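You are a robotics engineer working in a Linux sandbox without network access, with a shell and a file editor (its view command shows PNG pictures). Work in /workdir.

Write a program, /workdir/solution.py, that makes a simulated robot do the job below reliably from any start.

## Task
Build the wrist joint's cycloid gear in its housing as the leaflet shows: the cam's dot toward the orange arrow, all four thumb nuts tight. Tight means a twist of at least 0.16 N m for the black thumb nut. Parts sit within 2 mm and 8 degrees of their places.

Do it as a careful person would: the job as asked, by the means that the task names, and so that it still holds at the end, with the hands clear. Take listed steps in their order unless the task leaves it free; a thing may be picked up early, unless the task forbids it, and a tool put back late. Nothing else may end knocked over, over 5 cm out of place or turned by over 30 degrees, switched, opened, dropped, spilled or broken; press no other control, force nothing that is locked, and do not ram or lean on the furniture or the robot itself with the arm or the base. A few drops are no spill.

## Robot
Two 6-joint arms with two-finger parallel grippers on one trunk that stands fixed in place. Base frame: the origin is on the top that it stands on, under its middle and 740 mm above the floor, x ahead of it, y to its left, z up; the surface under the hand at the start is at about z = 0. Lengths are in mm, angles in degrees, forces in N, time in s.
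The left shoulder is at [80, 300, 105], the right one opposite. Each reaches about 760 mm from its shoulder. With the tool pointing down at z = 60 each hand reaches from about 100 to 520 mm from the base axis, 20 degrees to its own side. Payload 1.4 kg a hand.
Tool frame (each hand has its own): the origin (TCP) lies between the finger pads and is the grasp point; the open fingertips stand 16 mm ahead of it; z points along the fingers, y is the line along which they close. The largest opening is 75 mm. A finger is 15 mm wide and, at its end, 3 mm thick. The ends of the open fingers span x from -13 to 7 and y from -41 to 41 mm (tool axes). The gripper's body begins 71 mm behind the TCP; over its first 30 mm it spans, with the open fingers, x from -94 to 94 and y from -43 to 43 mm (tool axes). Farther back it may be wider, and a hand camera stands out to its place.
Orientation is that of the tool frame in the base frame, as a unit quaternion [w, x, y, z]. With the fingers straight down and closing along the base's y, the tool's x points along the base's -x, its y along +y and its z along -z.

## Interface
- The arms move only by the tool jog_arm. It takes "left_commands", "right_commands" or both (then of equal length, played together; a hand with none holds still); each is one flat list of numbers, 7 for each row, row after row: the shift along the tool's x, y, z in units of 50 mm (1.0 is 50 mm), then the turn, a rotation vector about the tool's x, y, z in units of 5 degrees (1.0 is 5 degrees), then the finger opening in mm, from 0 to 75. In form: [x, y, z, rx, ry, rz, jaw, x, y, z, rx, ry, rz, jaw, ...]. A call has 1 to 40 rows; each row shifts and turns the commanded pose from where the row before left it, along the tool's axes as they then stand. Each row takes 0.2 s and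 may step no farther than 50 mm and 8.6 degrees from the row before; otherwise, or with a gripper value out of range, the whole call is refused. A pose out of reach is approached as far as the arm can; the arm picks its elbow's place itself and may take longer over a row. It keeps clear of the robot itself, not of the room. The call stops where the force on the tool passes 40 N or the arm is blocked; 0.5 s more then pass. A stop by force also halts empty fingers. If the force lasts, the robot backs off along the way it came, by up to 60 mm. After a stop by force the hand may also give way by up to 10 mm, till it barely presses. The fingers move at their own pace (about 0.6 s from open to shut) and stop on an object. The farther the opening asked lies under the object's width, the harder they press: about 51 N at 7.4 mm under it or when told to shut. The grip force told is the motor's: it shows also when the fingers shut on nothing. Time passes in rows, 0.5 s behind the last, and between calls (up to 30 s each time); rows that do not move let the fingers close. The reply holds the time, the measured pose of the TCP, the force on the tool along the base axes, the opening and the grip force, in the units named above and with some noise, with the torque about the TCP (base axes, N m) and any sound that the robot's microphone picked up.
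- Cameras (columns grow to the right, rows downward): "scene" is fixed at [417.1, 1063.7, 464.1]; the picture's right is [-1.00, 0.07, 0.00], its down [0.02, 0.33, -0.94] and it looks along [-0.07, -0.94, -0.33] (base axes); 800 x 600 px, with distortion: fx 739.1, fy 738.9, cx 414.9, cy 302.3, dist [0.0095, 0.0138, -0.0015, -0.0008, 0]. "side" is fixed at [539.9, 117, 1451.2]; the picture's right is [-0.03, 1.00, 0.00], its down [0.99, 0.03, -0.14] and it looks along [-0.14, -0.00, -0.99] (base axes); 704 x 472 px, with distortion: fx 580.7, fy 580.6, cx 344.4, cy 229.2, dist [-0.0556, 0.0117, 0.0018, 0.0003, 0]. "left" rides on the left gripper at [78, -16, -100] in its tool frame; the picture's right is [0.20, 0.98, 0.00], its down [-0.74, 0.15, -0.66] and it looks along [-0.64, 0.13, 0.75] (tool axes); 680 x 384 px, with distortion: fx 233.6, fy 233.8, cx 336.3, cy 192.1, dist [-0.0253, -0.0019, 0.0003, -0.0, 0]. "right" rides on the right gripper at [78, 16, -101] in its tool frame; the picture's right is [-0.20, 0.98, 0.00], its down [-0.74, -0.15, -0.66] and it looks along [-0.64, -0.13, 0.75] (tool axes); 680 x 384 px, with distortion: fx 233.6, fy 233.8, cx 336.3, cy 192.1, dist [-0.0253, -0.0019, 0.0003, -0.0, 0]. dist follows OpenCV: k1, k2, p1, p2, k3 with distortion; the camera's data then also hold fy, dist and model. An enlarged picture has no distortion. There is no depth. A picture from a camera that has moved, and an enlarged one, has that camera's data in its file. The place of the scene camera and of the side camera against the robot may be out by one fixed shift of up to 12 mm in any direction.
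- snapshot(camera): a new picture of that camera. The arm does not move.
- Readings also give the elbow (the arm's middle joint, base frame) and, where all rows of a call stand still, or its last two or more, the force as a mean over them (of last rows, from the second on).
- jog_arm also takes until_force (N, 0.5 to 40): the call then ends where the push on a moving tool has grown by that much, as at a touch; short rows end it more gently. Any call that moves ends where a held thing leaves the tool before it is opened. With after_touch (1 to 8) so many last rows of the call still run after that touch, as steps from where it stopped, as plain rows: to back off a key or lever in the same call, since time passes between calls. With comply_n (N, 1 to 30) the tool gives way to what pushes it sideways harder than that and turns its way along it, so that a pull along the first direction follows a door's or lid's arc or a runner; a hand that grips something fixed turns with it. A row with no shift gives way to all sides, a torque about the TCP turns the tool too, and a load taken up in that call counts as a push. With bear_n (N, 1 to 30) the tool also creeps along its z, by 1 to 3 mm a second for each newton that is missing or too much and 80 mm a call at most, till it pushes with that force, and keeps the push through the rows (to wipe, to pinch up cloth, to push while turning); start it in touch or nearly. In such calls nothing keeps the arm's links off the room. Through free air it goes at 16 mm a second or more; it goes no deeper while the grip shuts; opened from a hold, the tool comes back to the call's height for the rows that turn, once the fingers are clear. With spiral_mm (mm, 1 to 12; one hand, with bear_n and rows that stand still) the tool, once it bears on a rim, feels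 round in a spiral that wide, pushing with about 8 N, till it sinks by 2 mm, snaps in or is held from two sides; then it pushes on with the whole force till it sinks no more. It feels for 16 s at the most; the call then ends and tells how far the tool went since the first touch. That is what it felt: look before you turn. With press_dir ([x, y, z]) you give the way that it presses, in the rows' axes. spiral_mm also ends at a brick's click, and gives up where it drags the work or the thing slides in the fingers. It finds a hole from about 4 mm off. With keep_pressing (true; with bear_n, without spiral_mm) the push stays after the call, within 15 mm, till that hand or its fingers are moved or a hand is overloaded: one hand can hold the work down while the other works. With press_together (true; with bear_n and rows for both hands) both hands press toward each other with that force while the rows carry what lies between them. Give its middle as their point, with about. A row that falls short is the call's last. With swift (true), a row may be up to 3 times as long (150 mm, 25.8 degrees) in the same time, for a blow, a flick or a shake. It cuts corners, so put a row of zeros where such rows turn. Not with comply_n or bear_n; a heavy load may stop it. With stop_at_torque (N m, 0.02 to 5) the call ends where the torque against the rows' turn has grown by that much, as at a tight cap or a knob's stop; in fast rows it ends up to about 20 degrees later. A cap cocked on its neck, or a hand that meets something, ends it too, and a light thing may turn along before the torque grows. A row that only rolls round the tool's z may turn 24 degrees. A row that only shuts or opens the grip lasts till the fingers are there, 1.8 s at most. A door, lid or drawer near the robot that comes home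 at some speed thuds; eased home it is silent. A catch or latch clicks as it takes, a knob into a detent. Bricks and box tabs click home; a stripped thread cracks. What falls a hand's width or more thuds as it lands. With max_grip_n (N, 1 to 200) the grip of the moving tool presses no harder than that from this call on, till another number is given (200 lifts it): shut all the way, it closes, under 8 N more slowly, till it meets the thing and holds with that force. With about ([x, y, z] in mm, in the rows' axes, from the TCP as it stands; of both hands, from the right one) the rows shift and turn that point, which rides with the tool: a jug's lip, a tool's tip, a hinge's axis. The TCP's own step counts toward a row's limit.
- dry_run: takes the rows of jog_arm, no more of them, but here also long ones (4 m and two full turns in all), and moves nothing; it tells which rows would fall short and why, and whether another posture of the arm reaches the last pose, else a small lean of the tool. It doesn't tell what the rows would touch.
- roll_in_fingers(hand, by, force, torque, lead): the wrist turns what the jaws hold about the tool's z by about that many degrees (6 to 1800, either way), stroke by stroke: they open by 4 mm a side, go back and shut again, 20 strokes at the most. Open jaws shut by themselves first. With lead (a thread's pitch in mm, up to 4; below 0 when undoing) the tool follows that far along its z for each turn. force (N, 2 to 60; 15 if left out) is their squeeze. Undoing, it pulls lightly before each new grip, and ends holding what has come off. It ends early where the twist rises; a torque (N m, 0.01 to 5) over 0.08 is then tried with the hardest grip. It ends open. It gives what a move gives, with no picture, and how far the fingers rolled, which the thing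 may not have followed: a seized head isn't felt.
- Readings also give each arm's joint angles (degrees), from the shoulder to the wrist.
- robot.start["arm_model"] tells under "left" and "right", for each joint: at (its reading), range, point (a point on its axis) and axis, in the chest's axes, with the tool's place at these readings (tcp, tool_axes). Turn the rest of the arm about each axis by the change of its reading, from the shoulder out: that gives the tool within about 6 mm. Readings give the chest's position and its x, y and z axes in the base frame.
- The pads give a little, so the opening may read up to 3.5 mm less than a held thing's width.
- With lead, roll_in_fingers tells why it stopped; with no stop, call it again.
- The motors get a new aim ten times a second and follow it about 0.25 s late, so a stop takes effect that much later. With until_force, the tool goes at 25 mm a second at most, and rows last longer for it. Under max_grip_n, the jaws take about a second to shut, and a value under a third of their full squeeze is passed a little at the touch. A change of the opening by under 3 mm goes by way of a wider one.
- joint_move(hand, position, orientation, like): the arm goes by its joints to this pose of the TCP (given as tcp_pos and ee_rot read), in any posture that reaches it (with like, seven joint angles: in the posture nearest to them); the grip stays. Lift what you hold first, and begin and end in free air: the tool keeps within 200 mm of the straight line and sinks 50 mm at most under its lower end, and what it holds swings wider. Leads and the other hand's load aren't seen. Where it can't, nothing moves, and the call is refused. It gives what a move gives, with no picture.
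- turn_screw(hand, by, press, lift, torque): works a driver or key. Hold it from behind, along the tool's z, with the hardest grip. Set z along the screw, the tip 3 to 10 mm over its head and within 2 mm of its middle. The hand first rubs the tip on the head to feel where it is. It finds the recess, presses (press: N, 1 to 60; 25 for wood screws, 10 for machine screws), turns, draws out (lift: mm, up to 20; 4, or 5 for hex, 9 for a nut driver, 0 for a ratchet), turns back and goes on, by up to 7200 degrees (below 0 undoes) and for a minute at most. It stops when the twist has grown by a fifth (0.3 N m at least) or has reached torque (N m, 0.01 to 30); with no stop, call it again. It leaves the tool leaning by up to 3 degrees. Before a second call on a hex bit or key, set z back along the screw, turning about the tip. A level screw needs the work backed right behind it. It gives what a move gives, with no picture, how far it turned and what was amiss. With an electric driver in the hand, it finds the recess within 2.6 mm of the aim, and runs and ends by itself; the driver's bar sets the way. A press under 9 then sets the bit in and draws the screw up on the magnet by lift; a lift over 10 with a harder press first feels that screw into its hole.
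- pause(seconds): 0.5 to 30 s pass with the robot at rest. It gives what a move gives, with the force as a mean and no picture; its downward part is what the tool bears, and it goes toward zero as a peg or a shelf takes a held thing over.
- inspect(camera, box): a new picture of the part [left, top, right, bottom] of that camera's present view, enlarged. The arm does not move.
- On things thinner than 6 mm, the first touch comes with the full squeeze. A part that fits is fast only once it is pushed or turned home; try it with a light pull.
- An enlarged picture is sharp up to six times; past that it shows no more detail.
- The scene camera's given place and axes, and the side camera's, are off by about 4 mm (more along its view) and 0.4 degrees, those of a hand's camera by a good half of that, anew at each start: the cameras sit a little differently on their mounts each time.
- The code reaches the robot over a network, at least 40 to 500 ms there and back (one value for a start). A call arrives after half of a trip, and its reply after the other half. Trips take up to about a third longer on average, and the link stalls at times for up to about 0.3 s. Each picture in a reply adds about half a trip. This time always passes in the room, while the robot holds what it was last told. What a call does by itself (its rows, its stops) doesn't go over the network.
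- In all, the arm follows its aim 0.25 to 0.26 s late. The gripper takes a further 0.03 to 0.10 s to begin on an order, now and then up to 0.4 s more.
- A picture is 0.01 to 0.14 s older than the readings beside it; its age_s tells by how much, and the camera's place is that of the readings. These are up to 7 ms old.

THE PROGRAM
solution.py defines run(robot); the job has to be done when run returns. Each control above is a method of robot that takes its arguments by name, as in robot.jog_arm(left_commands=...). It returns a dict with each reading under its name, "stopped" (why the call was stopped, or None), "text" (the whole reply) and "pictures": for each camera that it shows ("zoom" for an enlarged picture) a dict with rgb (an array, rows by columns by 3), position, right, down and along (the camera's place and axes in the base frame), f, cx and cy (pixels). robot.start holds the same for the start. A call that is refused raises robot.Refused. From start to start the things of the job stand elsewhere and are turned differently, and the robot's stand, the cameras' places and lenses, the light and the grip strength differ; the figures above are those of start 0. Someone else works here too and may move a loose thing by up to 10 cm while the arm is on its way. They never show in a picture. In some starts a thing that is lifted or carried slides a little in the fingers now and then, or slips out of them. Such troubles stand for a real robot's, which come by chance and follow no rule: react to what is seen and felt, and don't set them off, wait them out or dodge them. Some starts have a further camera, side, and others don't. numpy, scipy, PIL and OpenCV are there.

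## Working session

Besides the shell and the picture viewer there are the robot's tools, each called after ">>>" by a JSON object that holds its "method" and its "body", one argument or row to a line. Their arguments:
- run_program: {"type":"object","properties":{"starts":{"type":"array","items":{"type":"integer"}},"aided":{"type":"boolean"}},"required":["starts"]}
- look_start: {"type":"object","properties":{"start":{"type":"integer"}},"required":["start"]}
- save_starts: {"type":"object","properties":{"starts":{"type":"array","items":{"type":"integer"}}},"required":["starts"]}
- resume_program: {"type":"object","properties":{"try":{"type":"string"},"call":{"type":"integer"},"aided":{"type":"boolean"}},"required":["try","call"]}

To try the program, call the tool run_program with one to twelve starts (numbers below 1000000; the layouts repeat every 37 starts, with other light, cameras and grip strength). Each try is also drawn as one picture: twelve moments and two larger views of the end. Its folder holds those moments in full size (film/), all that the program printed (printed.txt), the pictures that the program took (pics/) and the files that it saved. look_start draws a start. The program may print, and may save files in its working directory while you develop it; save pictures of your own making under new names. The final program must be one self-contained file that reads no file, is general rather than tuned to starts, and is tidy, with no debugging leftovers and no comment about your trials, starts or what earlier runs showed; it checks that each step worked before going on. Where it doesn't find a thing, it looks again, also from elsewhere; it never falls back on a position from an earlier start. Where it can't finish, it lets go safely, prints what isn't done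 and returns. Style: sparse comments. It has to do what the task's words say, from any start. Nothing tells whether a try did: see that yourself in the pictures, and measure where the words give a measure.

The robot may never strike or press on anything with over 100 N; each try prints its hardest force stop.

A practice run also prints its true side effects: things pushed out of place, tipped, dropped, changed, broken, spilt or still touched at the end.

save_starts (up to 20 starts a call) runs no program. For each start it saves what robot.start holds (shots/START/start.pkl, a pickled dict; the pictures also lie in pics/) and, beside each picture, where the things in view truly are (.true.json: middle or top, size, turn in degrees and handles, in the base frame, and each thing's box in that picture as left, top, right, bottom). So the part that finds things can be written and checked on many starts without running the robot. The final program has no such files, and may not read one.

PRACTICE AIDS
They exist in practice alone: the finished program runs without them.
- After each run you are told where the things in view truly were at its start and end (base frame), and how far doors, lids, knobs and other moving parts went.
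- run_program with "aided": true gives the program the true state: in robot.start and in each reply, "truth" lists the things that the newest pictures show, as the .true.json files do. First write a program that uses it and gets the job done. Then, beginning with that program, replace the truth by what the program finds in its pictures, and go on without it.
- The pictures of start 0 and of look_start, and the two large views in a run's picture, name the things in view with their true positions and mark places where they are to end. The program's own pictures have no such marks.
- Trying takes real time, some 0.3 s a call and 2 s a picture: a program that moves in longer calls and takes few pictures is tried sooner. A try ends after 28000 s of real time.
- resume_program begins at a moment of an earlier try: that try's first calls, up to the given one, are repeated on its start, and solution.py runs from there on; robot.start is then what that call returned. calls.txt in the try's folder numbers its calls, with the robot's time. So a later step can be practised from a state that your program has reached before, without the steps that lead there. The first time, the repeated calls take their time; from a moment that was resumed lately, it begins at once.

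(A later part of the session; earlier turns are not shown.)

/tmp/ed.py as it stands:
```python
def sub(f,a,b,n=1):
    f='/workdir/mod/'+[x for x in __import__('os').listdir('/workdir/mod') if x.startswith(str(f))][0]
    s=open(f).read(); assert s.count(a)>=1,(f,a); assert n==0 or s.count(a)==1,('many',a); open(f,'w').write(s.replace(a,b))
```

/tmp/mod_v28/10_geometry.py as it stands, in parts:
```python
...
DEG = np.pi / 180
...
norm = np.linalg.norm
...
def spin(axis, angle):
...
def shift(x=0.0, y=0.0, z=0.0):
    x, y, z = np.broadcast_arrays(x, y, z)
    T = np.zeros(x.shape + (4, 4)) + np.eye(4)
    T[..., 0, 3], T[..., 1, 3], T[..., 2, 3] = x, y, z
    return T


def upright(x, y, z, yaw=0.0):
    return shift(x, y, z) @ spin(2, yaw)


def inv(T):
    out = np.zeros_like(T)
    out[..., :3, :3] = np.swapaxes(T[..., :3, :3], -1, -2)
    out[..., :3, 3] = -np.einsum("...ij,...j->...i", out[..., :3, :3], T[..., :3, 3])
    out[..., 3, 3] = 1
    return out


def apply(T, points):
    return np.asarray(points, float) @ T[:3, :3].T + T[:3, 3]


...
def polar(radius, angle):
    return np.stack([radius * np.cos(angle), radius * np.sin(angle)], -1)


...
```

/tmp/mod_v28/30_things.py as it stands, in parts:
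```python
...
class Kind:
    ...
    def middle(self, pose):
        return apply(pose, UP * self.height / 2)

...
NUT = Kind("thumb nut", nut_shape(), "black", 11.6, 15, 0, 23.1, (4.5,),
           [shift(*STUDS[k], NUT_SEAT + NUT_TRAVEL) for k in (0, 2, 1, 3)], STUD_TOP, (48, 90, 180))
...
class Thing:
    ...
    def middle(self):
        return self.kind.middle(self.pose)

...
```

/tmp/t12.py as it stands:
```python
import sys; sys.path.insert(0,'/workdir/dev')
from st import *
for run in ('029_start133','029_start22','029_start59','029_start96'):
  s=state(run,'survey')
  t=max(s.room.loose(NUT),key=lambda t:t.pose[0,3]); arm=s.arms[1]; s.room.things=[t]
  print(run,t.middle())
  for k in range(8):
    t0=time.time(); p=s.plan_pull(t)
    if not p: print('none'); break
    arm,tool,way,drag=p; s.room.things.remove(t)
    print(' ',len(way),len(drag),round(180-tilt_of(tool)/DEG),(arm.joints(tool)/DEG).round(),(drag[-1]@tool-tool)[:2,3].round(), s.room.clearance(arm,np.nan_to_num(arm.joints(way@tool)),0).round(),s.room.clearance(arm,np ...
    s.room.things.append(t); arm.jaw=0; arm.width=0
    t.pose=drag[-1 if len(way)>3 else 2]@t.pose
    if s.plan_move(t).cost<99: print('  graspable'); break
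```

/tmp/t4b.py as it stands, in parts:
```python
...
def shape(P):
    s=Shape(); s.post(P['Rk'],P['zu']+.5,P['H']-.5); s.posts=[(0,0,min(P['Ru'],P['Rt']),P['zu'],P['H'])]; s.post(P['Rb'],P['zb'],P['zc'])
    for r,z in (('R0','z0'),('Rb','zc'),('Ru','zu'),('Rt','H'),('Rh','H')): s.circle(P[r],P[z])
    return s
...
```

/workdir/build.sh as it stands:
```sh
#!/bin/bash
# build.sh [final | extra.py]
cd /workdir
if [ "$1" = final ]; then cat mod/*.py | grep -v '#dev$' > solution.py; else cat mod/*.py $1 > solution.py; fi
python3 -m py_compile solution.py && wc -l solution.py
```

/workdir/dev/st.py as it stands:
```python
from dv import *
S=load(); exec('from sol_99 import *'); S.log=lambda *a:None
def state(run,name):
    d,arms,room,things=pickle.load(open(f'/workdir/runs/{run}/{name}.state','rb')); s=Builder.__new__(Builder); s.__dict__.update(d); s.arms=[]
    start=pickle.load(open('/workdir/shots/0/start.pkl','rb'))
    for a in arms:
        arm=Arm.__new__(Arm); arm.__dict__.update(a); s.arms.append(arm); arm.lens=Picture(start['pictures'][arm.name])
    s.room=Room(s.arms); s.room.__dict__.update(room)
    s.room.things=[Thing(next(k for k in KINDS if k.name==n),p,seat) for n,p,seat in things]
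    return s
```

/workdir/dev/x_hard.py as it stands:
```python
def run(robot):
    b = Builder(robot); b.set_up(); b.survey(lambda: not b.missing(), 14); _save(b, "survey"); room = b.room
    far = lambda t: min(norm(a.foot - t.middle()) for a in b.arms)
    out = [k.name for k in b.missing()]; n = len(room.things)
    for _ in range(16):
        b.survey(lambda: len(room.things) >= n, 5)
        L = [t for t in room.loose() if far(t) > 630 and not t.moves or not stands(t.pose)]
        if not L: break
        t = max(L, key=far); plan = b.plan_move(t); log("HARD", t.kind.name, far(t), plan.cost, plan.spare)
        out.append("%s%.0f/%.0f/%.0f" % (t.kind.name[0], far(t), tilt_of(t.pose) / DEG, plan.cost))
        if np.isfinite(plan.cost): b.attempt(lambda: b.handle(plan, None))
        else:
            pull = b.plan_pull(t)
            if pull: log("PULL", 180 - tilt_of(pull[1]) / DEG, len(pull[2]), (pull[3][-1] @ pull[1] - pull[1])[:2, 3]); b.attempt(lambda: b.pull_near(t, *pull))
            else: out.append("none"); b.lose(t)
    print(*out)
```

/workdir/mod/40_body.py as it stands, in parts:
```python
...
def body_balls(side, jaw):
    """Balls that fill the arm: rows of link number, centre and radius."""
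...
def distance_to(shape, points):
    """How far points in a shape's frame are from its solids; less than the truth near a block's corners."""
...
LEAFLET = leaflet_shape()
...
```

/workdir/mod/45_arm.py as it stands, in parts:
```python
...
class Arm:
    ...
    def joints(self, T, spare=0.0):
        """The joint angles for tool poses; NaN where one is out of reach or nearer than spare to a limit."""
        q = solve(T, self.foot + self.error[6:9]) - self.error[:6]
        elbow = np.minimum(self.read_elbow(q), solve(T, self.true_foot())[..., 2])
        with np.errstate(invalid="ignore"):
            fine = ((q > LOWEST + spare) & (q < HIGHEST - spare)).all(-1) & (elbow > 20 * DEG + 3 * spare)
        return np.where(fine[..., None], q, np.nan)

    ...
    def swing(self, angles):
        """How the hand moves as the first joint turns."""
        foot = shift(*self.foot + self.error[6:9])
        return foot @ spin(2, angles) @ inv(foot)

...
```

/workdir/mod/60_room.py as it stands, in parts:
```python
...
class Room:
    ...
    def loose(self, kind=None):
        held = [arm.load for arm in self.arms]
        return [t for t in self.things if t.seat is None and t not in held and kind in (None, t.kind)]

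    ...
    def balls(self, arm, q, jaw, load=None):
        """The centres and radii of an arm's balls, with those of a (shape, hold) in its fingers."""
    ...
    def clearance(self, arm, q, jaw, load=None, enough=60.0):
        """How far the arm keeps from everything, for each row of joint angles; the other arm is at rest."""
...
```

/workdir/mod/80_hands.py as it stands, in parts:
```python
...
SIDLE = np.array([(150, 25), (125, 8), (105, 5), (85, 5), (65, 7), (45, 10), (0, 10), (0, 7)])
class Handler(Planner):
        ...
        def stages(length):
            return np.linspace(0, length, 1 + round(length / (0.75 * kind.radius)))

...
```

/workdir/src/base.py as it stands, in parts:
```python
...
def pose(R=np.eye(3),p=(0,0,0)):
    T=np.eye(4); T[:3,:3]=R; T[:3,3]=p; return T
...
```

```bash
cd /workdir && sed -n 60,121p mod/40_body.py; ls runs/029_start133 | head -30; ls shots/22/pics
```

```text
            flare, back = unit(np.array([z1 - z0, 0, x0 - x1])), unit(np.array([0, way * (z0 - z1), t1 - t0]))
            shape.blocks.append(np.array([
                [1, 0, 0, -8], [0, 0, 1, -z0 - 1], [0, 0, -1, z1 - 6], [0, -way, 0, jaw / 2 - 0.3],
                [*flare, -flare @ (x0, 0, z0) - 1], [*back, -back @ (0, way * (jaw / 2 + t0), z0) - 1]]))
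    return shape


def fingertip_shape():
    """The outlines of the wide open fingertips, in the tool's frame."""
    shape = Shape()
    for way in (-1, 1):
        for a, b in (((6.5, 40.3, 14), (6.5, 44.1, -7)), ((-5.5, 37.8, 14), (-26.4, 38.8, -7)),
                     ((5, 37.5, 13.8), (-3, 37.5, 13.8)), ((6.7, 38.1, 13.8), (6.7, 40.2, 13.8))):
            shape.line(np.multiply(a, (1, way, 1)), np.multiply(b, (1, way, 1)), 1.2)
    return shape


def distance_to(shape, points):
    """How far points in a shape's frame are from its solids; less than the truth near a block's corners."""
    nearest = np.full(len(points), np.inf)
    for x, y, radius, bottom, top in shape.posts:
        out = np.hypot(points[:, 0] - x, points[:, 1] - y) - radius
        over = np.maximum(bottom - points[:, 2], points[:, 2] - top)
        nearest = np.minimum(nearest, np.hypot(out.clip(0), over.clip(0)) + np.maximum(out, over).clip(None, 0))
    for planes in shape.blocks:
        nearest = np.minimum(nearest, (points @ planes[:, :3].T + planes[:, 3]).max(1))
    return nearest


def leaflet_shape():
    """The leaflet on its stand; the origin is the middle of its lower edge."""
    shape = Shape()
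    slope = np.array([0, np.sin(30 * DEG), np.cos(30 * DEG)])
    corners = [np.array([x, 0, 3]) + slope * up for x, up in ((-210, 0), (210, 0), (210, 297), (-210, 297))]
    for k in range(4):
        shape.line(corners[k - 1], corners[k], 8.0)
    face, back = [0, -slope[2], slope[1], -1.0], [0, slope[2], -slope[1], -5.0]
    shape.blocks += [np.r_[box_planes([-209, 0, -5], [209, 175, 258]), [face, back]],
                     np.r_[box_planes([-110, 0, -5], [110, 175, 258]), [face]], box_planes([-209, 0, -5], [209, 175, 3])]
    return shape


def solid(posts=(), boxes=()):
    shape = Shape()
    shape.posts, shape.blocks = list(posts), [box_planes(*box) for box in boxes]
    return shape


FINGERTIPS = fingertip_shape()
LEAFLET = leaflet_shape()
LEAFLET_PLACE = shift(0, 145, -PLATE_HEIGHT)
WALL = solid(boxes=[([-2000, 362, -100], [2000, 900, 2000])])
POLE = [(solid([(0, 0, 54, 0, 50), (0, 0, 44, 0, 115)]), np.eye(4)),
        (solid([(0, 0, 26, 0, 900)]), shift(-4, 0, 100) @ spin(1, -18.6 * DEG))]
ARM_FOOT = solid([(0, 0, 44, 0, 60), (5, 0, 56, 55, 150)], [([-38, -103, -5], [38, 103, 4])])
BODY_BOXES = solid(boxes=[([-40, -40, 0], [40, 40, 115])]
                   + [([22, y - 103, 0], [98, y + 103, 65]) for y in (-300, 300)])
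HOUSING_FOOT = solid(boxes=[([-58, -58, -56], [58, 58, -49]), ([-77, -12, -56], [77, 12, -45])])
PLATE_MARGIN = solid(boxes=[([-67, -67, -13], [67, 67, -1])])
HOUSING_BULK = solid([(0, 0, 46, 0, 27)] + [(*stud, 8, 0, 52) for stud in STUDS], [([-64, -64, -56], [64, 64, 1])])


calls.txt
film
film.png
log.txt
ov_001_housing.jpg
ov_002_tips.jpg
ov_003_housing.jpg
ov_004_housing.jpg
ov_005_housing.jpg
ov_006_housing.jpg
ov_007_housing.jpg
ov_008_tips.jpg
ov_009_housing.jpg
ov_010_housing.jpg
ov_011_housing.jpg
ov_012_housing.jpg
ov_013_housing.jpg
ov_014_housing.jpg
ov_015_leaf.jpg
ov_016_roller_0.jpg
ov_017_roller_0.jpg
ov_018_roller_0.jpg
ov_019_roller_0.jpg
ov_020_roller_0.jpg
ov_021_roller_90.jpg
ov_022_disc_0.jpg
ov_023_bearing_0.jpg
ov_024_cam_0.jpg
ov_025_thumb_nut_0.jpg
ov_026_thumb_nut_48.jpg
000_left.json
000_left.png
000_left.true.json
000_right.json
000_right.png
000_right.true.json
000_scene.json
000_scene.png
000_scene.true.json
000_side.json
000_side.png
000_side.true.json
```

```bash
cd /workdir && sed -n 1,60p mod/40_body.py; cat mod/45_arm.py
```

```text
# ---------------------------------------------------------------- the robot's body

LINKS = [(2, (0, 0, 0)), (1, (20, 0, 105)), (1, (0, 0, 264)), (1, (-60, 0, 245)), (0, (0, 0, 74)), (2, (0, 0, 35.3))]
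FLANGE_TO_TCP = (44, 0, 131)
LOWEST = np.array([-140, -80, 12, -87, -70, -116]) * DEG
HIGHEST = np.array([140, 115, 170, 87, 70, 116]) * DEG
READY = np.array([0, -35, 100, 85, 0, 0]) * DEG
# A finger at steps along the tool's z: how far it flares toward -x and how thick it is.
FINGER = [(16, -5.5, 3), (9, -11, 4), (2, -16.5, 5.5), (-9, -25, 7.5), (-20, -35, 11), (-31, -45, 16), (-43, -61, 21),
          (-55, -94, 27)]


def frames(q, base):
    """The poses of the six links and of the tool, stacked on the third axis from the end."""
    T, out = shift(*base), []
    for k, (axis, offset) in enumerate(LINKS):
        T = T @ shift(*offset) @ spin(axis, q[..., k])
        out.append(T)
    return np.stack(out + [T @ shift(*FLANGE_TO_TCP)], -3)


def solve(T, base):
    """The joint angles for tool poses, with the elbow up; NaN where out of reach."""
    wrist = (T @ shift(-44, 0, -166.3))[..., :3, 3] - base
    turn = np.arctan2(wrist[..., 1], wrist[..., 0])
    M = spin(2, -turn) @ T
    swing = np.arcsin(np.clip(-M[..., 1, 2], -1, 1))
    pitch = np.arctan2(M[..., 0, 2], M[..., 2, 2]) % (2 * np.pi)
    roll = yaw_of(spin(0, -swing) @ spin(1, -pitch) @ M)
    out, up = norm(wrist[..., :2], axis=-1) - 20 - 74 * np.sin(pitch), wrist[..., 2] - 105 - 74 * np.cos(pitch)
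    upper, fore = 264.0, np.hypot(245, 60)
    cosine = (out ** 2 + up ** 2 - upper ** 2 - fore ** 2) / (2 * upper * fore)
    bend = np.arccos(np.where(abs(cosine) <= 1, cosine, np.nan))
    shoulder = np.arctan2(out, up) - np.arctan2(fore * np.sin(bend), upper + fore * np.cos(bend))
    elbow = bend + np.arctan2(60, 245)
    return np.stack([turn, shoulder, elbow, pitch - shoulder - elbow, swing, roll], -1)


def body_balls(side, jaw):
    """Balls that fill the arm: rows of link number, centre and radius."""
    balls = [(1, 0, 0, z, 44) for z in (130, 195, 264)] + [(2, -45, 0, 50, 46)]
    balls += [(2, -60, 0, z, 42) for z in (105, 150, 200, 245)]
    balls += [(3, 0, 0, 35, 38), (3, -55, 0, 74, 45), (4, 0, 0, 0, 40), (4, 0, 0, 35, 36)]
    balls += [(6, -44, 0, -105, 36), (6, -80, 0, -102, 20), (6, 86, -18 * side, -109, 19)]
    balls += [(6, x, -side * (x + 40) / 8, -112, 10) for x in (0, 20, 40, 60)]
    balls += [(6, x, y, -80, 18) for x in (-80, -42, -5) for y in (-30, 30)]
    for z, flare, thick in FINGER:
        radius = thick / 2
        for x in np.linspace(flare + radius, 7 - radius, 4):
            balls += [(6, x, way * (jaw / 2 + radius), min(z, 16 - radius), radius) for way in (-1, 1)]
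    return np.array(balls, float)


def hand_shape(jaw):
    """What the hand hides from its own camera, in the tool's frame."""
    shape = Shape()
    shape.blocks.append(box_planes([-96, -jaw / 2 - 40, -92], [13, jaw / 2 + 40, -60]))
    for (z0, x0, t0), (z1, x1, t1) in zip([FINGER[k] for k in (0, 3, 5)], [FINGER[k] for k in (3, 5, 7)]):
        for way in (-1, 1):
            flare, back = unit(np.array([z1 - z0, 0, x0 - x1])), unit(np.array([0, way * (z0 - z1), t1 - t0]))
# ---------------------------------------------------------------- one arm

class Arm:
    """Joint angles are those of the motors; poses are true ones, by way of the calibration."""

    # Doubts about the joints' zeros, the foot's place and the camera's seat.
    DOUBT = np.r_[np.array([3, 2, 3, 4, 4, 3]) * DEG, 12, 12, 12, [0.3 * DEG] * 3, 2.3, 2.3, 3.5]

    def __init__(self, robot, name):
        self.robot, self.name, self.side = robot, name, 1 if name == "left" else -1
        self.foot = np.array([60.0, 300.0 * self.side, 0.0])
        self.read(robot.start)
        self.lens = Picture(robot.start["pictures"][name])
        self.told_mount = inv(self.told) @ self.lens.told
        self.aim, self.jaw = self.told, 75.0
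        self.error = np.zeros(15)
        self.sightings, self.fingertips = [], None
        self.certainty = np.eye(15)
        self.load = self.hold = self.first_hold = None
        self.tone = None
        self.drags = [0.06]  # twists that the joints' friction showed while a nut ran free
        self.rest = np.array([-10 * self.side, -20, 65, 85, 0, 0]) * DEG

    def read(self, reply):
        w, x, y, z = reply[self.name + "_ee_rot"]
        self.told = shift(*reply[self.name + "_tcp_pos"])
        self.told[:3, :3] = Rotation.from_quat([x, y, z, w]).as_matrix()
        angles = np.array(reply[self.name + "_joint angles"], float) * DEG
        rough = (angles[[0, 1, 3, 4, 5, 6]] - [0, 0, 0, 0, np.pi / 2, 0]) * np.where([1, 0, 0, 0, 1, 1], -self.side, 1)
        exact = solve(self.told, self.foot)
        self.q = exact if abs(exact - rough).max() < 0.5 * DEG else rough
        self.width = float(reply[self.name + "_grip_width"])
        self.force = np.array(reply[self.name + "_force"], float)
        self.torque = np.array(reply[self.name + "_torque"], float)
        self.reply = reply  #dev

    def frames(self, q, error=None):
        error = self.error if error is None else error
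        return frames(q + error[:6], self.foot + error[6:9])

    def tool(self, q=None):
        return self.frames(self.q if q is None else q)[..., 6, :, :]

    def mount(self, error=None):
        return self.told_mount @ motion((self.error if error is None else error)[9:])

    def camera(self, q=None, error=None):
        return self.frames(self.q if q is None else q, error)[..., 6, :, :] @ self.mount(error)

    def true_foot(self):
        """Where the foot stands, given that the TCP is read about right in front of it."""
        return self.tool(READY)[:3, 3] - frames(READY, np.zeros(3))[6, :3, 3]

    def true_joints(self, q):
        return solve(self.tool(q), self.true_foot())

    def read_elbow(self, q):
        """The elbow's angle, less a part that is of no use where the readings overstate the reach."""
        overstated = polar(1.0, q[..., 0]) @ (self.true_foot() - self.foot - self.error[6:9])[:2]
        return q[..., 2] - 0.5 * DEG * overstated.clip(0)

    def joints(self, T, spare=0.0):
        """The joint angles for tool poses; NaN where one is out of reach or nearer than spare to a limit."""
        q = solve(T, self.foot + self.error[6:9]) - self.error[:6]
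        elbow = np.minimum(self.read_elbow(q), solve(T, self.true_foot())[..., 2])
        with np.errstate(invalid="ignore"):
            fine = ((q > LOWEST + spare) & (q < HIGHEST - spare)).all(-1) & (elbow > 20 * DEG + 3 * spare)
        return np.where(fine[..., None], q, np.nan)

    def strain(self, q):
        """Grows from zero as the elbow nears straight or the wrist nears the foot's axis; there readings mislead."""
        elbow = np.minimum(self.read_elbow(q), np.nan_to_num(self.true_joints(q)[..., 2]))
        wrist = self.frames(q)[..., 4, :2, 3]
        out = np.minimum(norm(wrist - self.true_foot()[:2], axis=-1), norm(wrist - self.foot[:2], axis=-1))
        return np.maximum((56 * DEG - elbow) / (12 * DEG), (110 - out) / 35).clip(0)

    def swing(self, angles):
        """How the hand moves as the first joint turns."""
        foot = shift(*self.foot + self.error[6:9])
        return foot @ spin(2, angles) @ inv(foot)

    def aimed(self):
        q = solve(self.aim, self.foot)
        return self.q if np.isnan(q).any() else q

    def held_pose(self):
        return self.tool() @ self.hold

    def cargo(self):
        return (self.load.kind.shape, self.hold) if self.load else None

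    def holds(self):
        return self.width > self.jaw + 3.3

    def calibrate(self, housing):
        """Fits the arm's errors to all that its camera has seen of the housing and the fingertips."""
        q = np.array([s[0] for s in self.sightings])
        seen = np.array([s[1] for s in self.sightings])
        whiten = np.array([s[2] for s in self.sightings])

        def misfit(error):
            gaps = inv(housing) @ self.camera(q, error) @ seen
            steps = np.c_[Rotation.from_matrix(gaps[:, :3, :3]).as_rotvec(), gaps[:, :3, 3]]
            rest = [error / self.DOUBT]
            if self.fingertips is not None:
                rest.append(apply(self.mount(error), self.fingertips) / 0.25)
            return np.r_[np.einsum("nij,nj->ni", whiten, steps).ravel(), np.concatenate(rest)]

        for round_ in range(5):
            gaps = misfit(self.error)
            J = np.array([misfit(self.error + step * 1e-4) - gaps for step in np.diag(self.DOUBT)]).T / 1e-4
            weight = np.ones(len(gaps))
            if round_ > 1:
                weight[:6 * len(q)] = np.repeat(1 / (1 + (gaps[:6 * len(q)].reshape(-1, 6) ** 2).sum(1) / 20), 6)
            self.certainty = J.T @ (J * weight[:, None])
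            self.error = self.error - self.DOUBT * np.linalg.solve(self.certainty, J.T @ (weight * gaps))
        self.chi = norm(gaps[:6 * len(q)].reshape(-1, 6), axis=1)  #dev

    def learn(self, fit, housing):
        """Takes in a sighting of the housing from where the arm stands."""
        seen = inv(self.camera()) @ fit.pose
        lever = apply(inv(fit.pose), self.frames(self.q)[4, :3, 3])
        sway = np.r_[np.eye(3), np.cross(lever, np.eye(3)).T] * 0.08 * DEG
        doubt = np.linalg.inv(fit.information + 1e-6 * np.eye(6)) + sway @ sway.T + np.diag([0, 0, 0, 0.1, 0.1, 0.1])
        self.sightings.append((self.q, seen, np.linalg.inv(np.linalg.cholesky(doubt))))
        self.calibrate(housing)

    # ---- pictures

    def picture(self, reply, name):
        picture = Picture(reply["pictures"][name])
        told = picture.told @ inv(self.told_mount)
        q = solve(told, self.foot)
        if abs(q - self.q).max() < 3 * DEG:
            self.told, self.q = told, q
        picture.place = self.camera()
        picture.hand = (hand_shape(self.width - 1.2 * bool(self.load)), inv(self.mount()))
        picture.jaw = self.width - 1.2 * bool(self.load)  #dev
        return picture

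    def snapshot(self):
        return self.picture(self.robot.snapshot(camera=self.name), self.name)

    def zoom(self, points):
        """An enlarged picture that takes in these points."""
        size = np.array([self.lens.width, self.lens.height])
        uv = self.lens.pixels(apply(inv(self.camera()), points)).clip(0, size)
        half = size * np.clip((np.ptp(uv, axis=0) / size).max(), 1 / 6, 1) / 2
        middle = np.clip((uv.min(0) + uv.max(0)) / 2, half, size - half)
        box = np.rint(np.r_[middle - half, middle + half]).astype(int).tolist()
        return self.picture(self.robot.inspect(camera=self.name, box=box), "zoom")

    # ---- moves

    def rows(self, path):
        """The rows that lead the commanded pose through these joint angles, and where they end."""
        poses = np.r_[[self.aim], frames(np.array(path), self.foot)[:, 6]]
        steps = np.array([step_of(T) for T in inv(poses[:-1]) @ poses[1:]])
        rows = np.c_[steps[:, 3:] / 50, steps[:, :3] / DEG / 5, np.full(len(steps), self.jaw)]
        return rows.ravel().tolist(), poses[-1]

    def play(self, path, **options):
        """Runs through joint angles, a row for each."""
        for first in range(0, len(path), 40):
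            rows, end = self.rows(path[first:first + 40])
            _before = (self.aimed(), self.q)  #dev
            try:
                reply = self.robot.jog_arm(**{self.name + "_commands": rows}, **options)
            except self.robot.Refused as refusal:
                raise Trouble(f"a move was refused: {refusal}")
            self.read(reply)
            self.aim = end
            odd(reply); rec(what="move", arm=self.name, before=_before, path=np.array(path[first:first + 40]), q=self.q, force=self.force, torque=self.torque, load=self.load and self.load.kind.name, jaw=self.jaw, width=self.width)  #dev
            if reply["stopped"] or "out of reach" in reply["text"]:
                self.aim_anew(reply)
                raise Trouble(f"the {self.name} arm was stopped: {reply['stopped'] or 'out of reach'}")

    def aim_anew(self, reply):
        """After a call was cut short, sets the commanded pose to a known one."""
        self.aim = self.told
        wanted = shift(z=3) @ self.told
        try:
            self.read(self.robot.joint_move(hand=self.name, position=wanted[:3, 3].tolist(),
                                            orientation=np.roll(Rotation.from_matrix(wanted[:3, :3]).as_quat(), 1).tolist(),
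                                            like=list(reply[self.name + "_joint angles"])))
            self.aim = wanted
            odd(self.reply); log("ANEW", (self.aimed() - self.q) / DEG)  #dev
        except self.robot.Refused as refusal:
            print(f"the {self.name} arm stays as it is: {refusal}")

    def trim_aim(self):
        """In free air, takes up any sideways drift between the commanded pose and the one reckoned."""
        self.aim = shift(*0.5 * (self.told - self.aim)[:2, 3]) @ self.aim

    def paced(self, corners, pace):
        """Joint angles along straight joint moves, at most pace mm a row, with a soft start and end."""
        fine = np.vstack([corners[:1]] + [np.linspace(a, b, 3 + int(abs(b - a).max() / DEG))[1:]
                                          for a, b in zip(corners, corners[1:])])
        T = frames(fine, self.foot)[:, 6]
        turned = Rotation.from_matrix((inv(T[:-1]) @ T[1:])[:, :3, :3]).magnitude()
        cost = np.maximum(norm(np.diff(T[:, :3, 3], axis=0), axis=1), turned / DEG * 5.6) / pace
        # The readings' error may change only slowly, or the true joints fall behind.
        cost = np.fmax(cost, abs(np.diff(self.true_joints(fine) - fine, axis=0)).max(1) / (0.7 * DEG))
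        cost = np.maximum(cost, abs(np.diff(fine[:, 2])) / (2 * DEG) * (self.strain(fine)[1:] - 0.7))
        cost = np.r_[0, np.cumsum(cost + 1e-9)]
        for count in range(1, 999):
            strides = np.minimum(np.minimum(np.arange(count), np.arange(count)[::-1]) * 0.35 + 0.35, 1)
            if strides.sum() >= cost[-1]:
                break
        marks = np.cumsum(strides) / strides.sum() * cost[-1]
        return np.array([np.interp(marks, cost, column) for column in fine.T]).T

    def move(self, corners, pace=45.0):
        self.play(self.paced(np.vstack([self.aimed(), corners]), pace))

    def steer(self, goal, pace=14.0, lead=0.0):
        """Aims the tool straight at a pose."""
        start = self.tool()
        step = step_of(inv(start) @ goal)
        path = self.joints(np.array([start @ motion(step * t) for t in np.linspace(0, 1, 7)[1:]]))
        if np.isnan(path[-1]).any():
            raise Trouble(f"the {self.name} arm cannot reach there")
        self.move(np.clip(path[~np.isnan(path[:, 0])] + lead, LOWEST - DEG, HIGHEST + DEG), pace)
        log("    steer", (goal - start)[:3, 3], "->", (self.tool() - goal)[:3, 3], "lag", (self.aimed() - self.q) / DEG, self.force)  #dev

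    def nudge(self, goal, pace=14.0):
        """Steers with the aim as far ahead as the joints now lag."""
        self.steer(goal, pace, np.clip(self.aimed() - self.q, -2 * DEG, 2 * DEG))

    def settle(self, goal, within=0.5, point=(0, 0, 8)):
        """Nudges the aim till the readings put a point of the tool where the goal has it."""
        wanted = self.joints(goal)
        for _ in range(3):
            miss = apply(goal, point) - apply(self.tool(), point)
            if norm(miss * (1, 1, 0.6)) < within or np.isnan(wanted).any():
                return
            self.move([np.clip(self.aimed() + 0.8 * (wanted - self.q), LOWEST - DEG, HIGHEST + DEG)])
            log("    settle", miss, "->", apply(goal, point) - apply(self.tool(), point))  #dev

    def follow(self, goals):
        for goal in goals:
            self.nudge(goal)
            self.settle(goal, 1.5)
            log("   follow", (self.tool() - goal)[:3, 3], self.force, (self.aimed() - self.q) / DEG)  #dev

    def grip(self, opening, force=200):
        self.jaw = float(np.clip(opening, 0, 75))
        self.play([self.aimed()], max_grip_n=force)
```

```bash
cd /workdir && python3 - <<'EOF'
import cv2,numpy as np
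a=cv2.imread('shots/22/pics/000_side.png'); b=cv2.imread('shots/22/pics/000_scene.png')
a=cv2.resize(a,None,fx=600/472,fy=600/472)
cv2.imwrite('v/a.png',np.hstack([a,b]))
EOF
cat > /tmp/t16.py <<'EOF'
import sys; sys.path.insert(0,'/workdir/dev')
from st import *
s=state('029_start133','survey')
t=max(s.room.loose(NUT),key=lambda t:t.pose[0,3]); arm=s.arms[1]; s.room.things=[]
m=t.middle(); out=np.arctan2(*(m-arm.foot)[1::-1]); kind=t.kind
print(s.room.leaflet, s.room.housing, out/DEG)
points = apply(t.pose, kind.shape.samples[:, :3]); side=-1
for heading,pitch,roll,bite in ((4,70,60,13),(10,70,60,13)):
    e = points[(points @ np.r_[polar(0.3, out + (heading - 90 * side) * DEG), 1]).argmax(0)]
    tool = (upright(*e, out + heading * DEG) @ spin(1, np.pi - pitch * DEG) @ upright(0, 0, bite - 16, roll * DEG) @ shift(-3, 3+bite/7))
    turn=side/norm(m-arm.foot)
    for w,sd in zip(arm.swing(turn*SIDLE[:,0])@shift(z=SIDLE[:,1]),SIDLE):
        q=arm.joints((w@tool)[None]); cen,rad,link=s.room.balls(arm,q,0); L=apply(inv(s.room.leaflet),cen[0]); d=distance_to(LEAFLET,L)-rad-1; k=np.argsort(d)[:2]
        print(heading,sd,[(body_balls(-1,0)[i].round().astype(int).tolist(),L[i].round().tolist(),round(float(d[i]),1)) for i in k],'table',round((cen[0,:,2]-rad).min(),1))
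EOF
python3 /tmp/t16.py
```

```text
[[  0.7    0.71   0.01 477.72]
 [ -0.71   0.7    0.01 -30.41]
 [  0.    -0.02   1.     3.88]
 [  0.     0.     0.     1.  ]] [[   0.71    0.71    0.    373.41]
 [  -0.71    0.71    0.   -138.89]
 [   0.      0.      1.     56.  ]
 [   0.      0.      0.      1.  ]] 13.904074469489954
4 [150  25] [([6, 86, 18, -109, 19], [250.0, 31.0, 54.0], 21.1), ([6, 60, 12, -112, 10], [270.0, 16.0, 63.0], 50.0)] table 33.6
4 [125   8] [([6, 86, 18, -109, 19], [233.0, 43.0, 37.0], 3.6), ([6, 60, 12, -112, 10], [253.0, 28.0, 46.0], 33.0)] table 16.6
4 [105   5] [([6, 86, 18, -109, 19], [218.0, 52.0, 35.0], 2.3), ([6, 60, 12, -112, 10], [239.0, 37.0, 43.0], 19.2)] table 13.6
4 [85  5] [([6, 60, 12, -112, 10], [225.0, 46.0, 43.0], 5.1), ([6, 86, 18, -109, 19], [204.0, 60.0, 35.0], 9.4)] table 13.6
4 [65  7] [([6, 40, 10, -112, 10], [228.0, 47.0, 53.0], 8.1), ([6, 60, 12, -112, 10], [211.0, 54.0, 45.0], 8.2)] table 15.6
4 [45 10] [([6, 40, 10, -112, 10], [214.0, 55.0, 56.0], 3.8), ([6, 20, 8, -112, 10], [231.0, 48.0, 63.0], 11.2)] table 18.6
4 [ 0 10] [([6, 0, 5, -112, 10], [216.0, 61.0, 71.0], 1.3), ([4, 0, 0, 35, 36], [247.0, 31.0, 93.0], 1.3)] table 18.6
4 [0 7] [([4, 0, 0, 35, 36], [247.0, 32.0, 90.0], 1.3), ([6, 0, 5, -112, 10], [216.0, 61.0, 68.0], 2.9)] table 15.6
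10 [150  25] [([6, 86, 18, -109, 19], [254.0, 16.0, 54.0], 24.7), ([6, 60, 12, -112, 10], [275.0, 2.0, 62.0], 55.2)] table 33.6
10 [125   8] [([6, 86, 18, -109, 19], [237.0, 28.0, 37.0], 7.8), ([6, 60, 12, -112, 10], [259.0, 15.0, 46.0], 38.7)] table 16.6
10 [105   5] [([6, 86, 18, -109, 19], [223.0, 36.0, 34.0], -6.0), ([6, 60, 12, -112, 10], [245.0, 24.0, 43.0], 25.2)] table 13.6
10 [85  5] [([6, 86, 18, -109, 19], [209.0, 45.0, 35.0], -3.4), ([6, 60, 12, -112, 10], [231.0, 33.0, 43.0], 11.5)] table 13.6
10 [65  7] [([6, 60, 12, -112, 10], [218.0, 42.0, 45.0], -2.4), ([6, 86, 18, -109, 19], [195.0, 53.0, 37.0], 2.4)] table 15.6
10 [45 10] [([6, 40, 10, -112, 10], [221.0, 45.0, 56.0], 1.4), ([6, 60, 12, -112, 10], [203.0, 50.0, 48.0], 3.0)] table 18.6
10 [ 0 10] [([6, 20, 8, -112, 10], [207.0, 59.0, 63.0], 3.3), ([6, 0, 5, -112, 10], [226.0, 55.0, 71.0], 5.6)] table 18.6
10 [0 7] [([6, 20, 8, -112, 10], [207.0, 59.0, 60.0], 4.8), ([6, 0, 5, -112, 10], [226.0, 55.0, 68.0], 5.6)] table 15.6
```

View /workdir/v/a.png

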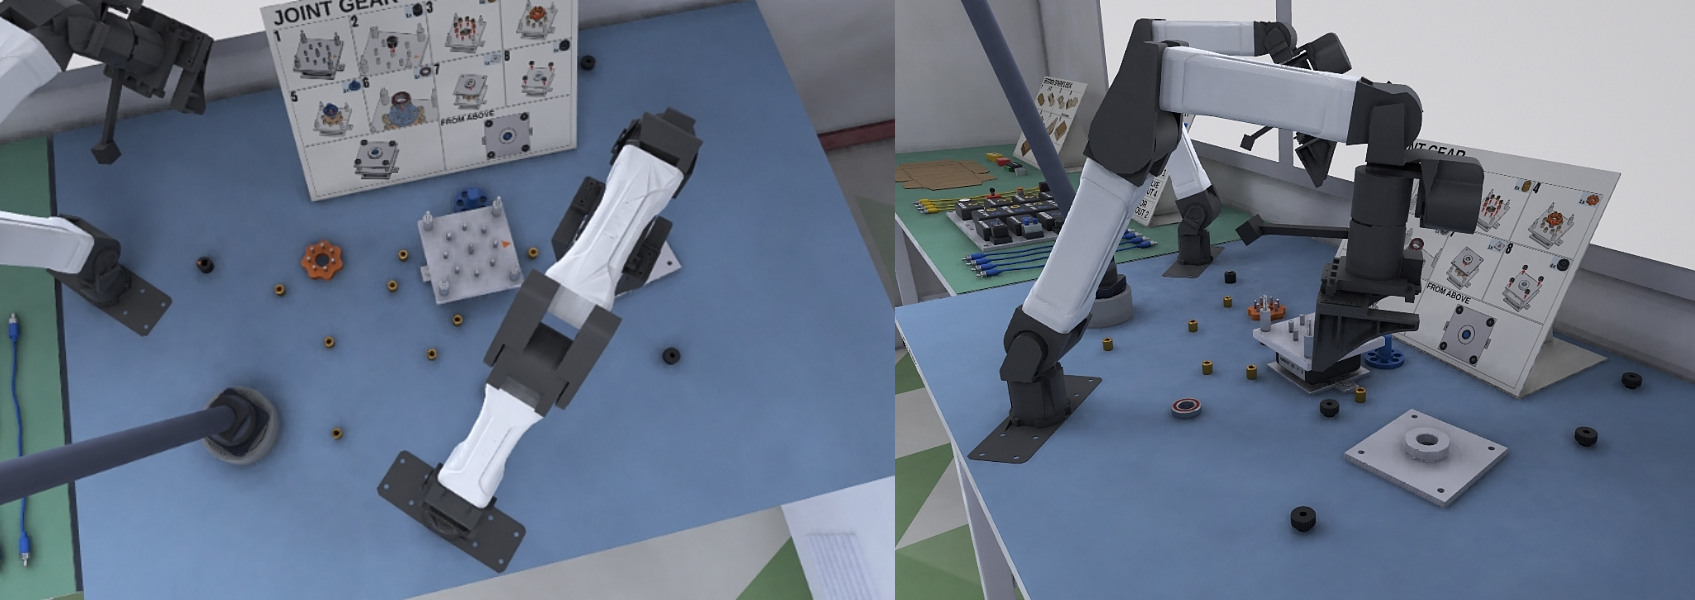

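```bash
cd /workdir && cat > /tmp/t17.py <<'EOF'
import sys; sys.path.insert(0,'/workdir/dev')
from st import *
S_=[]
for run,hk in (('029_start133',(10,70,60,13)),('029_start22',(10,70,60,17)),('029_start59',(10,70,68,13)),('029_start96',(8,70,60,25))):
    s=state(run,'survey')
    t=max(s.room.loose(NUT),key=lambda t:t.pose[0,3]); arm=s.arms[1]; s.room.things=[]
    m=t.middle(); out=np.arctan2(*(m-arm.foot)[1::-1]); kind=t.kind
    points = apply(t.pose, kind.shape.samples[:, :3]); side=-1
    heading,pitch,roll,bite=hk
    e = points[(points @ np.r_[polar(0.3, out + (heading - 90 * side) * DEG), 1]).argmax(0)]
    tool = (upright(*e, out + heading * DEG) @ spin(1, np.pi - pitch * DEG) @ upright(0, 0, bite - 16, roll * DEG) @ shift(-3, 3+bite/7))
    S_.append((s,arm,m,tool))
for aside in (150,135,125,115,105,95,85,75,65,55,45,35,25,15,0):
    G=np.array(list(product([aside],range(1,26,2),range(0,17,2))))
    C=[]
    for s,arm,m,tool in S_:
        turn=-1/norm(m-arm.foot)
        T=arm.swing(turn*G[:,0])@upright(m[0],m[1],G[:,1],-G[:,2]*DEG)@shift(-m[0],-m[1])@tool
        q=arm.joints(T,2.5*DEG); ok=~np.isnan(q).any(1); c=np.full(len(T),-99.); c[ok]=s.room.clearance(arm,q[ok],0,enough=30); C.append(c)
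    C=np.array(C); sc=C.min(0)
    print(aside,[(G[j,1:].tolist(),round(float(sc[j]),1)) for j in np.argsort(-sc)[:6]])
EOF
python3 /tmp/t17.py
```

```text
150 [([19, 0], 24.4), ([25, 2], 23.1), ([23, 2], 23.0), ([21, 2], 23.0), ([19, 2], 23.0), ([17, 0], 22.9)]
135 [([17, 0], 14.1), ([15, 0], 14.1), ([13, 0], 14.1), ([11, 0], 14.1), ([9, 0], 14.1), ([7, 0], 12.9)]
125 [([9, 16], 14.3), ([11, 16], 13.3), ([7, 16], 12.9), ([13, 16], 12.2), ([15, 16], 11.2), ([7, 14], 10.9)]
115 [([11, 16], 16.9), ([13, 16], 15.9), ([9, 16], 14.9), ([15, 16], 14.9), ([17, 16], 13.9), ([9, 14], 13.6)]
105 [([7, 12], 12.9), ([9, 12], 12.8), ([17, 14], 12.7), ([15, 14], 12.7), ([13, 14], 12.7), ([11, 14], 12.7)]
95 [([9, 16], 14.6), ([11, 16], 13.5), ([7, 16], 12.9), ([13, 16], 12.5), ([7, 14], 11.8), ([15, 16], 11.5)]
85 [([9, 14], 13.9), ([11, 14], 13.4), ([7, 14], 12.9), ([13, 14], 12.3), ([19, 16], 12.2), ([17, 16], 12.2)]
75 [([5, 16], 10.9), ([7, 10], 10.5), ([5, 10], 10.5), ([9, 10], 10.5), ([7, 16], 10.0), ([11, 10], 9.5)]
65 [([7, 16], 12.9), ([9, 16], 12.6), ([11, 16], 11.6), ([5, 16], 10.9), ([5, 14], 10.9), ([13, 16], 10.5)]
55 [([7, 12], 10.5), ([5, 12], 10.5), ([9, 12], 9.7), ([3, 12], 8.9), ([3, 10], 8.9), ([11, 12], 8.6)]
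45 [([5, 16], 9.4), ([3, 16], 8.9), ([7, 16], 8.4), ([5, 8], 8.3), ([3, 8], 8.3), ([7, 8], 8.0)]
35 [([7, 14], 9.2), ([5, 14], 9.2), ([3, 14], 8.9), ([3, 12], 8.6), ([9, 14], 8.2), ([5, 12], 7.6)]
25 [([5, 10], 8.4), ([3, 10], 8.4), ([7, 10], 7.5), ([3, 8], 7.1), ([1, 8], 6.9), ([1, 10], 6.9)]
15 [([5, 6], 7.0), ([3, 6], 7.0), ([1, 6], 6.9), ([1, 4], 6.9), ([7, 6], 6.1), ([3, 4], 5.9)]
0 [([5, 0], 5.6), ([3, 0], 5.2), ([7, 0], 4.8), ([1, 0], 4.2), ([9, 0], 3.8), ([3, 4], 2.8)]
```

```bash
cd /workdir && python3 - <<'EOF'
import sys; sys.path.insert(0,'/tmp')
from ed import sub
sub(80,"SIDLE = np.array([(150, 25), (125, 8), (105, 5), (85, 5), (65, 7), (45, 10), (0, 10), (0, 7)])",
"SIDLE = np.array([(175, 25), (150, 10), (120, 9), (90, 9), (60, 9), (35, 10), (18, 10), (0, 10), (0, 7)])")
sub(80,"""        best = (np.inf, None)
        for side, short""","""        def sidle(side, aside, rise=0):
            veer = upright(*middle[:2], rise, side * np.minimum(aside / 3, 13) * DEG) @ shift(*-middle[:2])
            return arm.swing(side * aside / norm(middle - arm.foot)) @ veer

        best = (np.inf, None)
        for side, short""")
sub(80,"""                turn = side / norm(middle - arm.foot)
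                way_in, drags = arm.swing(turn * SIDLE[:, 0]) @ shift(z=SIDLE[:, 1]), [(arm.swing(turn * stages(60)), 0)]
""","""                way_in, drags = sidle(side, *SIDLE.T), [(sidle(side, stages(60)), 0)]
""")
sub(75,"""    heading, pitch, roll, bite = np.array(list(product(range(-48, 49, 4), range(43, 74, 3), rolls, bites))).T
""","""    headings = range(-20, 21, 2) if side else range(-48, 49, 4)
    heading, pitch, roll, bite = np.array(list(product(headings, range(43, 74, 3), rolls, bites))).T
""")
EOF
grep -n "def upright" -A6 mod/10_geometry.py; python3 /tmp/t12.py
```

```text
47:def upright(x, y, z, yaw=0.0):
48-    return shift(x, y, z) @ spin(2, yaw)
49-
50-
51-def inv(T):
52-    out = np.zeros_like(T)
53-    out[..., :3, :3] = np.swapaxes(T[..., :3, :3], -1, -2)
029_start133 [ 776.96 -122.52    7.5 ]
  9 8 70 [  9.  71.  48. -12. -12.  67.] [ 15. -57.] [31. 16. 12. 13. 11.  6.  5.  4.  4.] [4. 5. 6. 6. 6. 6. 6. 6.] 2.6
  3 11 67 [   7.   70.   50.   -7.  -28. -100.] [-50. -69.] [4. 4. 4.] [4. 6. 7. 8. 8. 8. 8. 8. 8. 8. 8.] 1.7
  3 11 67 [   6.   66.   58.  -11.  -28. -100.] [-67. -53.] [8. 6. 6.] [6. 5. 4. 6. 6. 5. 4. 8. 8. 8. 8.] 2.3
  3 11 61 [   4.   64.   56.    0.  -31. -106.] [-67. -52.] [12. 12. 10.] [10. 11. 10.  9.  8. 11. 13. 13. 13. 13. 13.] 2.5
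  3 11 58 [   4.   60.   60.    3.  -30. -107.] [-68. -51.] [16.  9.  9.] [ 9.  8. 12. 12. 12. 12. 12. 12. 12. 12. 12.] 3.5
  graspable
029_start22 [ 775.58 -124.02    7.5 ]
  9 8 70 [ 10.  68.  55. -16. -10.  76.] [ 15. -57.] [29. 14. 13. 13. 12.  7.  6.  3.  3.] [3. 4. 4. 4. 4. 4. 4. 4.] 3.3
  3 11 67 [  7.  67.  55.  -9. -28. -99.] [-66. -54.] [5. 5. 5.] [5. 4. 3. 3. 5. 4. 4. 3. 3. 8. 8.] 1.8
  3 11 64 [   5.   64.   57.   -4.  -32. -104.] [-66. -53.] [11.  9.  9.] [ 9.  8.  9.  9.  8.  7.  8. 11. 12. 12. 12.] 2.6
  3 11 61 [   5.   61.   62.   -2.  -31. -105.] [-67. -52.] [9. 9. 9.] [ 8.  8.  7. 10. 10. 10. 12. 13. 13. 13. 13.] 3.2
  3 11 55 [   4.   58.   61.    7.  -28. -108.] [-68. -51.] [13.  9.  8.] [ 6.  8. 11. 10. 10. 12. 12. 12. 12. 12. 12.] 4.6
  graspable
029_start59 [ 779.08 -116.97    7.5 ]
  9 8 70 [  9.  70.  52. -15. -12.  75.] [ 15. -55.] [30. 15. 10. 11. 10.  5.  4.  3.  3.] [3. 4. 5. 5. 5. 5. 5. 5.] 2.7
  3 11 67 [   7.   70.   50.   -7.  -28. -100.] [-49. -69.] [4. 4. 4.] [4. 5. 7. 8. 8. 8. 8. 8. 8. 8. 8.] 1.7
  3 11 67 [   6.   66.   58.  -11.  -28. -100.] [-66. -53.] [6. 6. 6.] [5. 5. 4. 6. 5. 4. 3. 6. 8. 8. 8.] 2.5
  3 11 64 [   4.   63.   60.   -6.  -32. -104.] [-67. -52.] [12. 12.  9.] [ 9. 11. 10.  9.  8. 10. 12. 12. 12. 12. 12.] 2.9
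  3 11 58 [   4.   60.   60.    3.  -30. -107.] [-68. -52.] [16.  9.  9.] [ 9.  8. 10. 12. 11. 12. 12. 12. 12. 12. 12.] 3.4
  graspable
029_start96 [ 769.53 -130.61    7.5 ]
  9 8 70 [ 10.  71.  47. -12.  -9.  60.] [ 15. -60.] [32. 17. 11. 12. 10.  4.  4.  3.  3.] [3. 6. 7. 7. 7. 7. 7. 7.] 4.0
  3 11 67 [   5.   69.   51.   -7.  -33. -102.] [-66. -53.] [13. 11. 11.] [8. 8. 8. 8. 8. 8. 8. 8. 8. 8. 8.] 1.8
  3 11 64 [   5.   65.   57.   -5.  -32. -104.] [-67. -52.] [11. 11. 11.] [ 8. 10.  9.  8.  9. 10. 12. 12. 12. 12. 12.] 2.8
  3 11 58 [   4.   62.   57.    4.  -29. -107.] [-68. -52.] [15. 10.  8.] [ 8.  8. 12. 12. 11. 12. 12. 12. 12. 12. 12.] 3.4
  graspable
```

```bash
cd /workdir && ./build.sh dev/x_hard.py
```

```text
2458 solution.py
```

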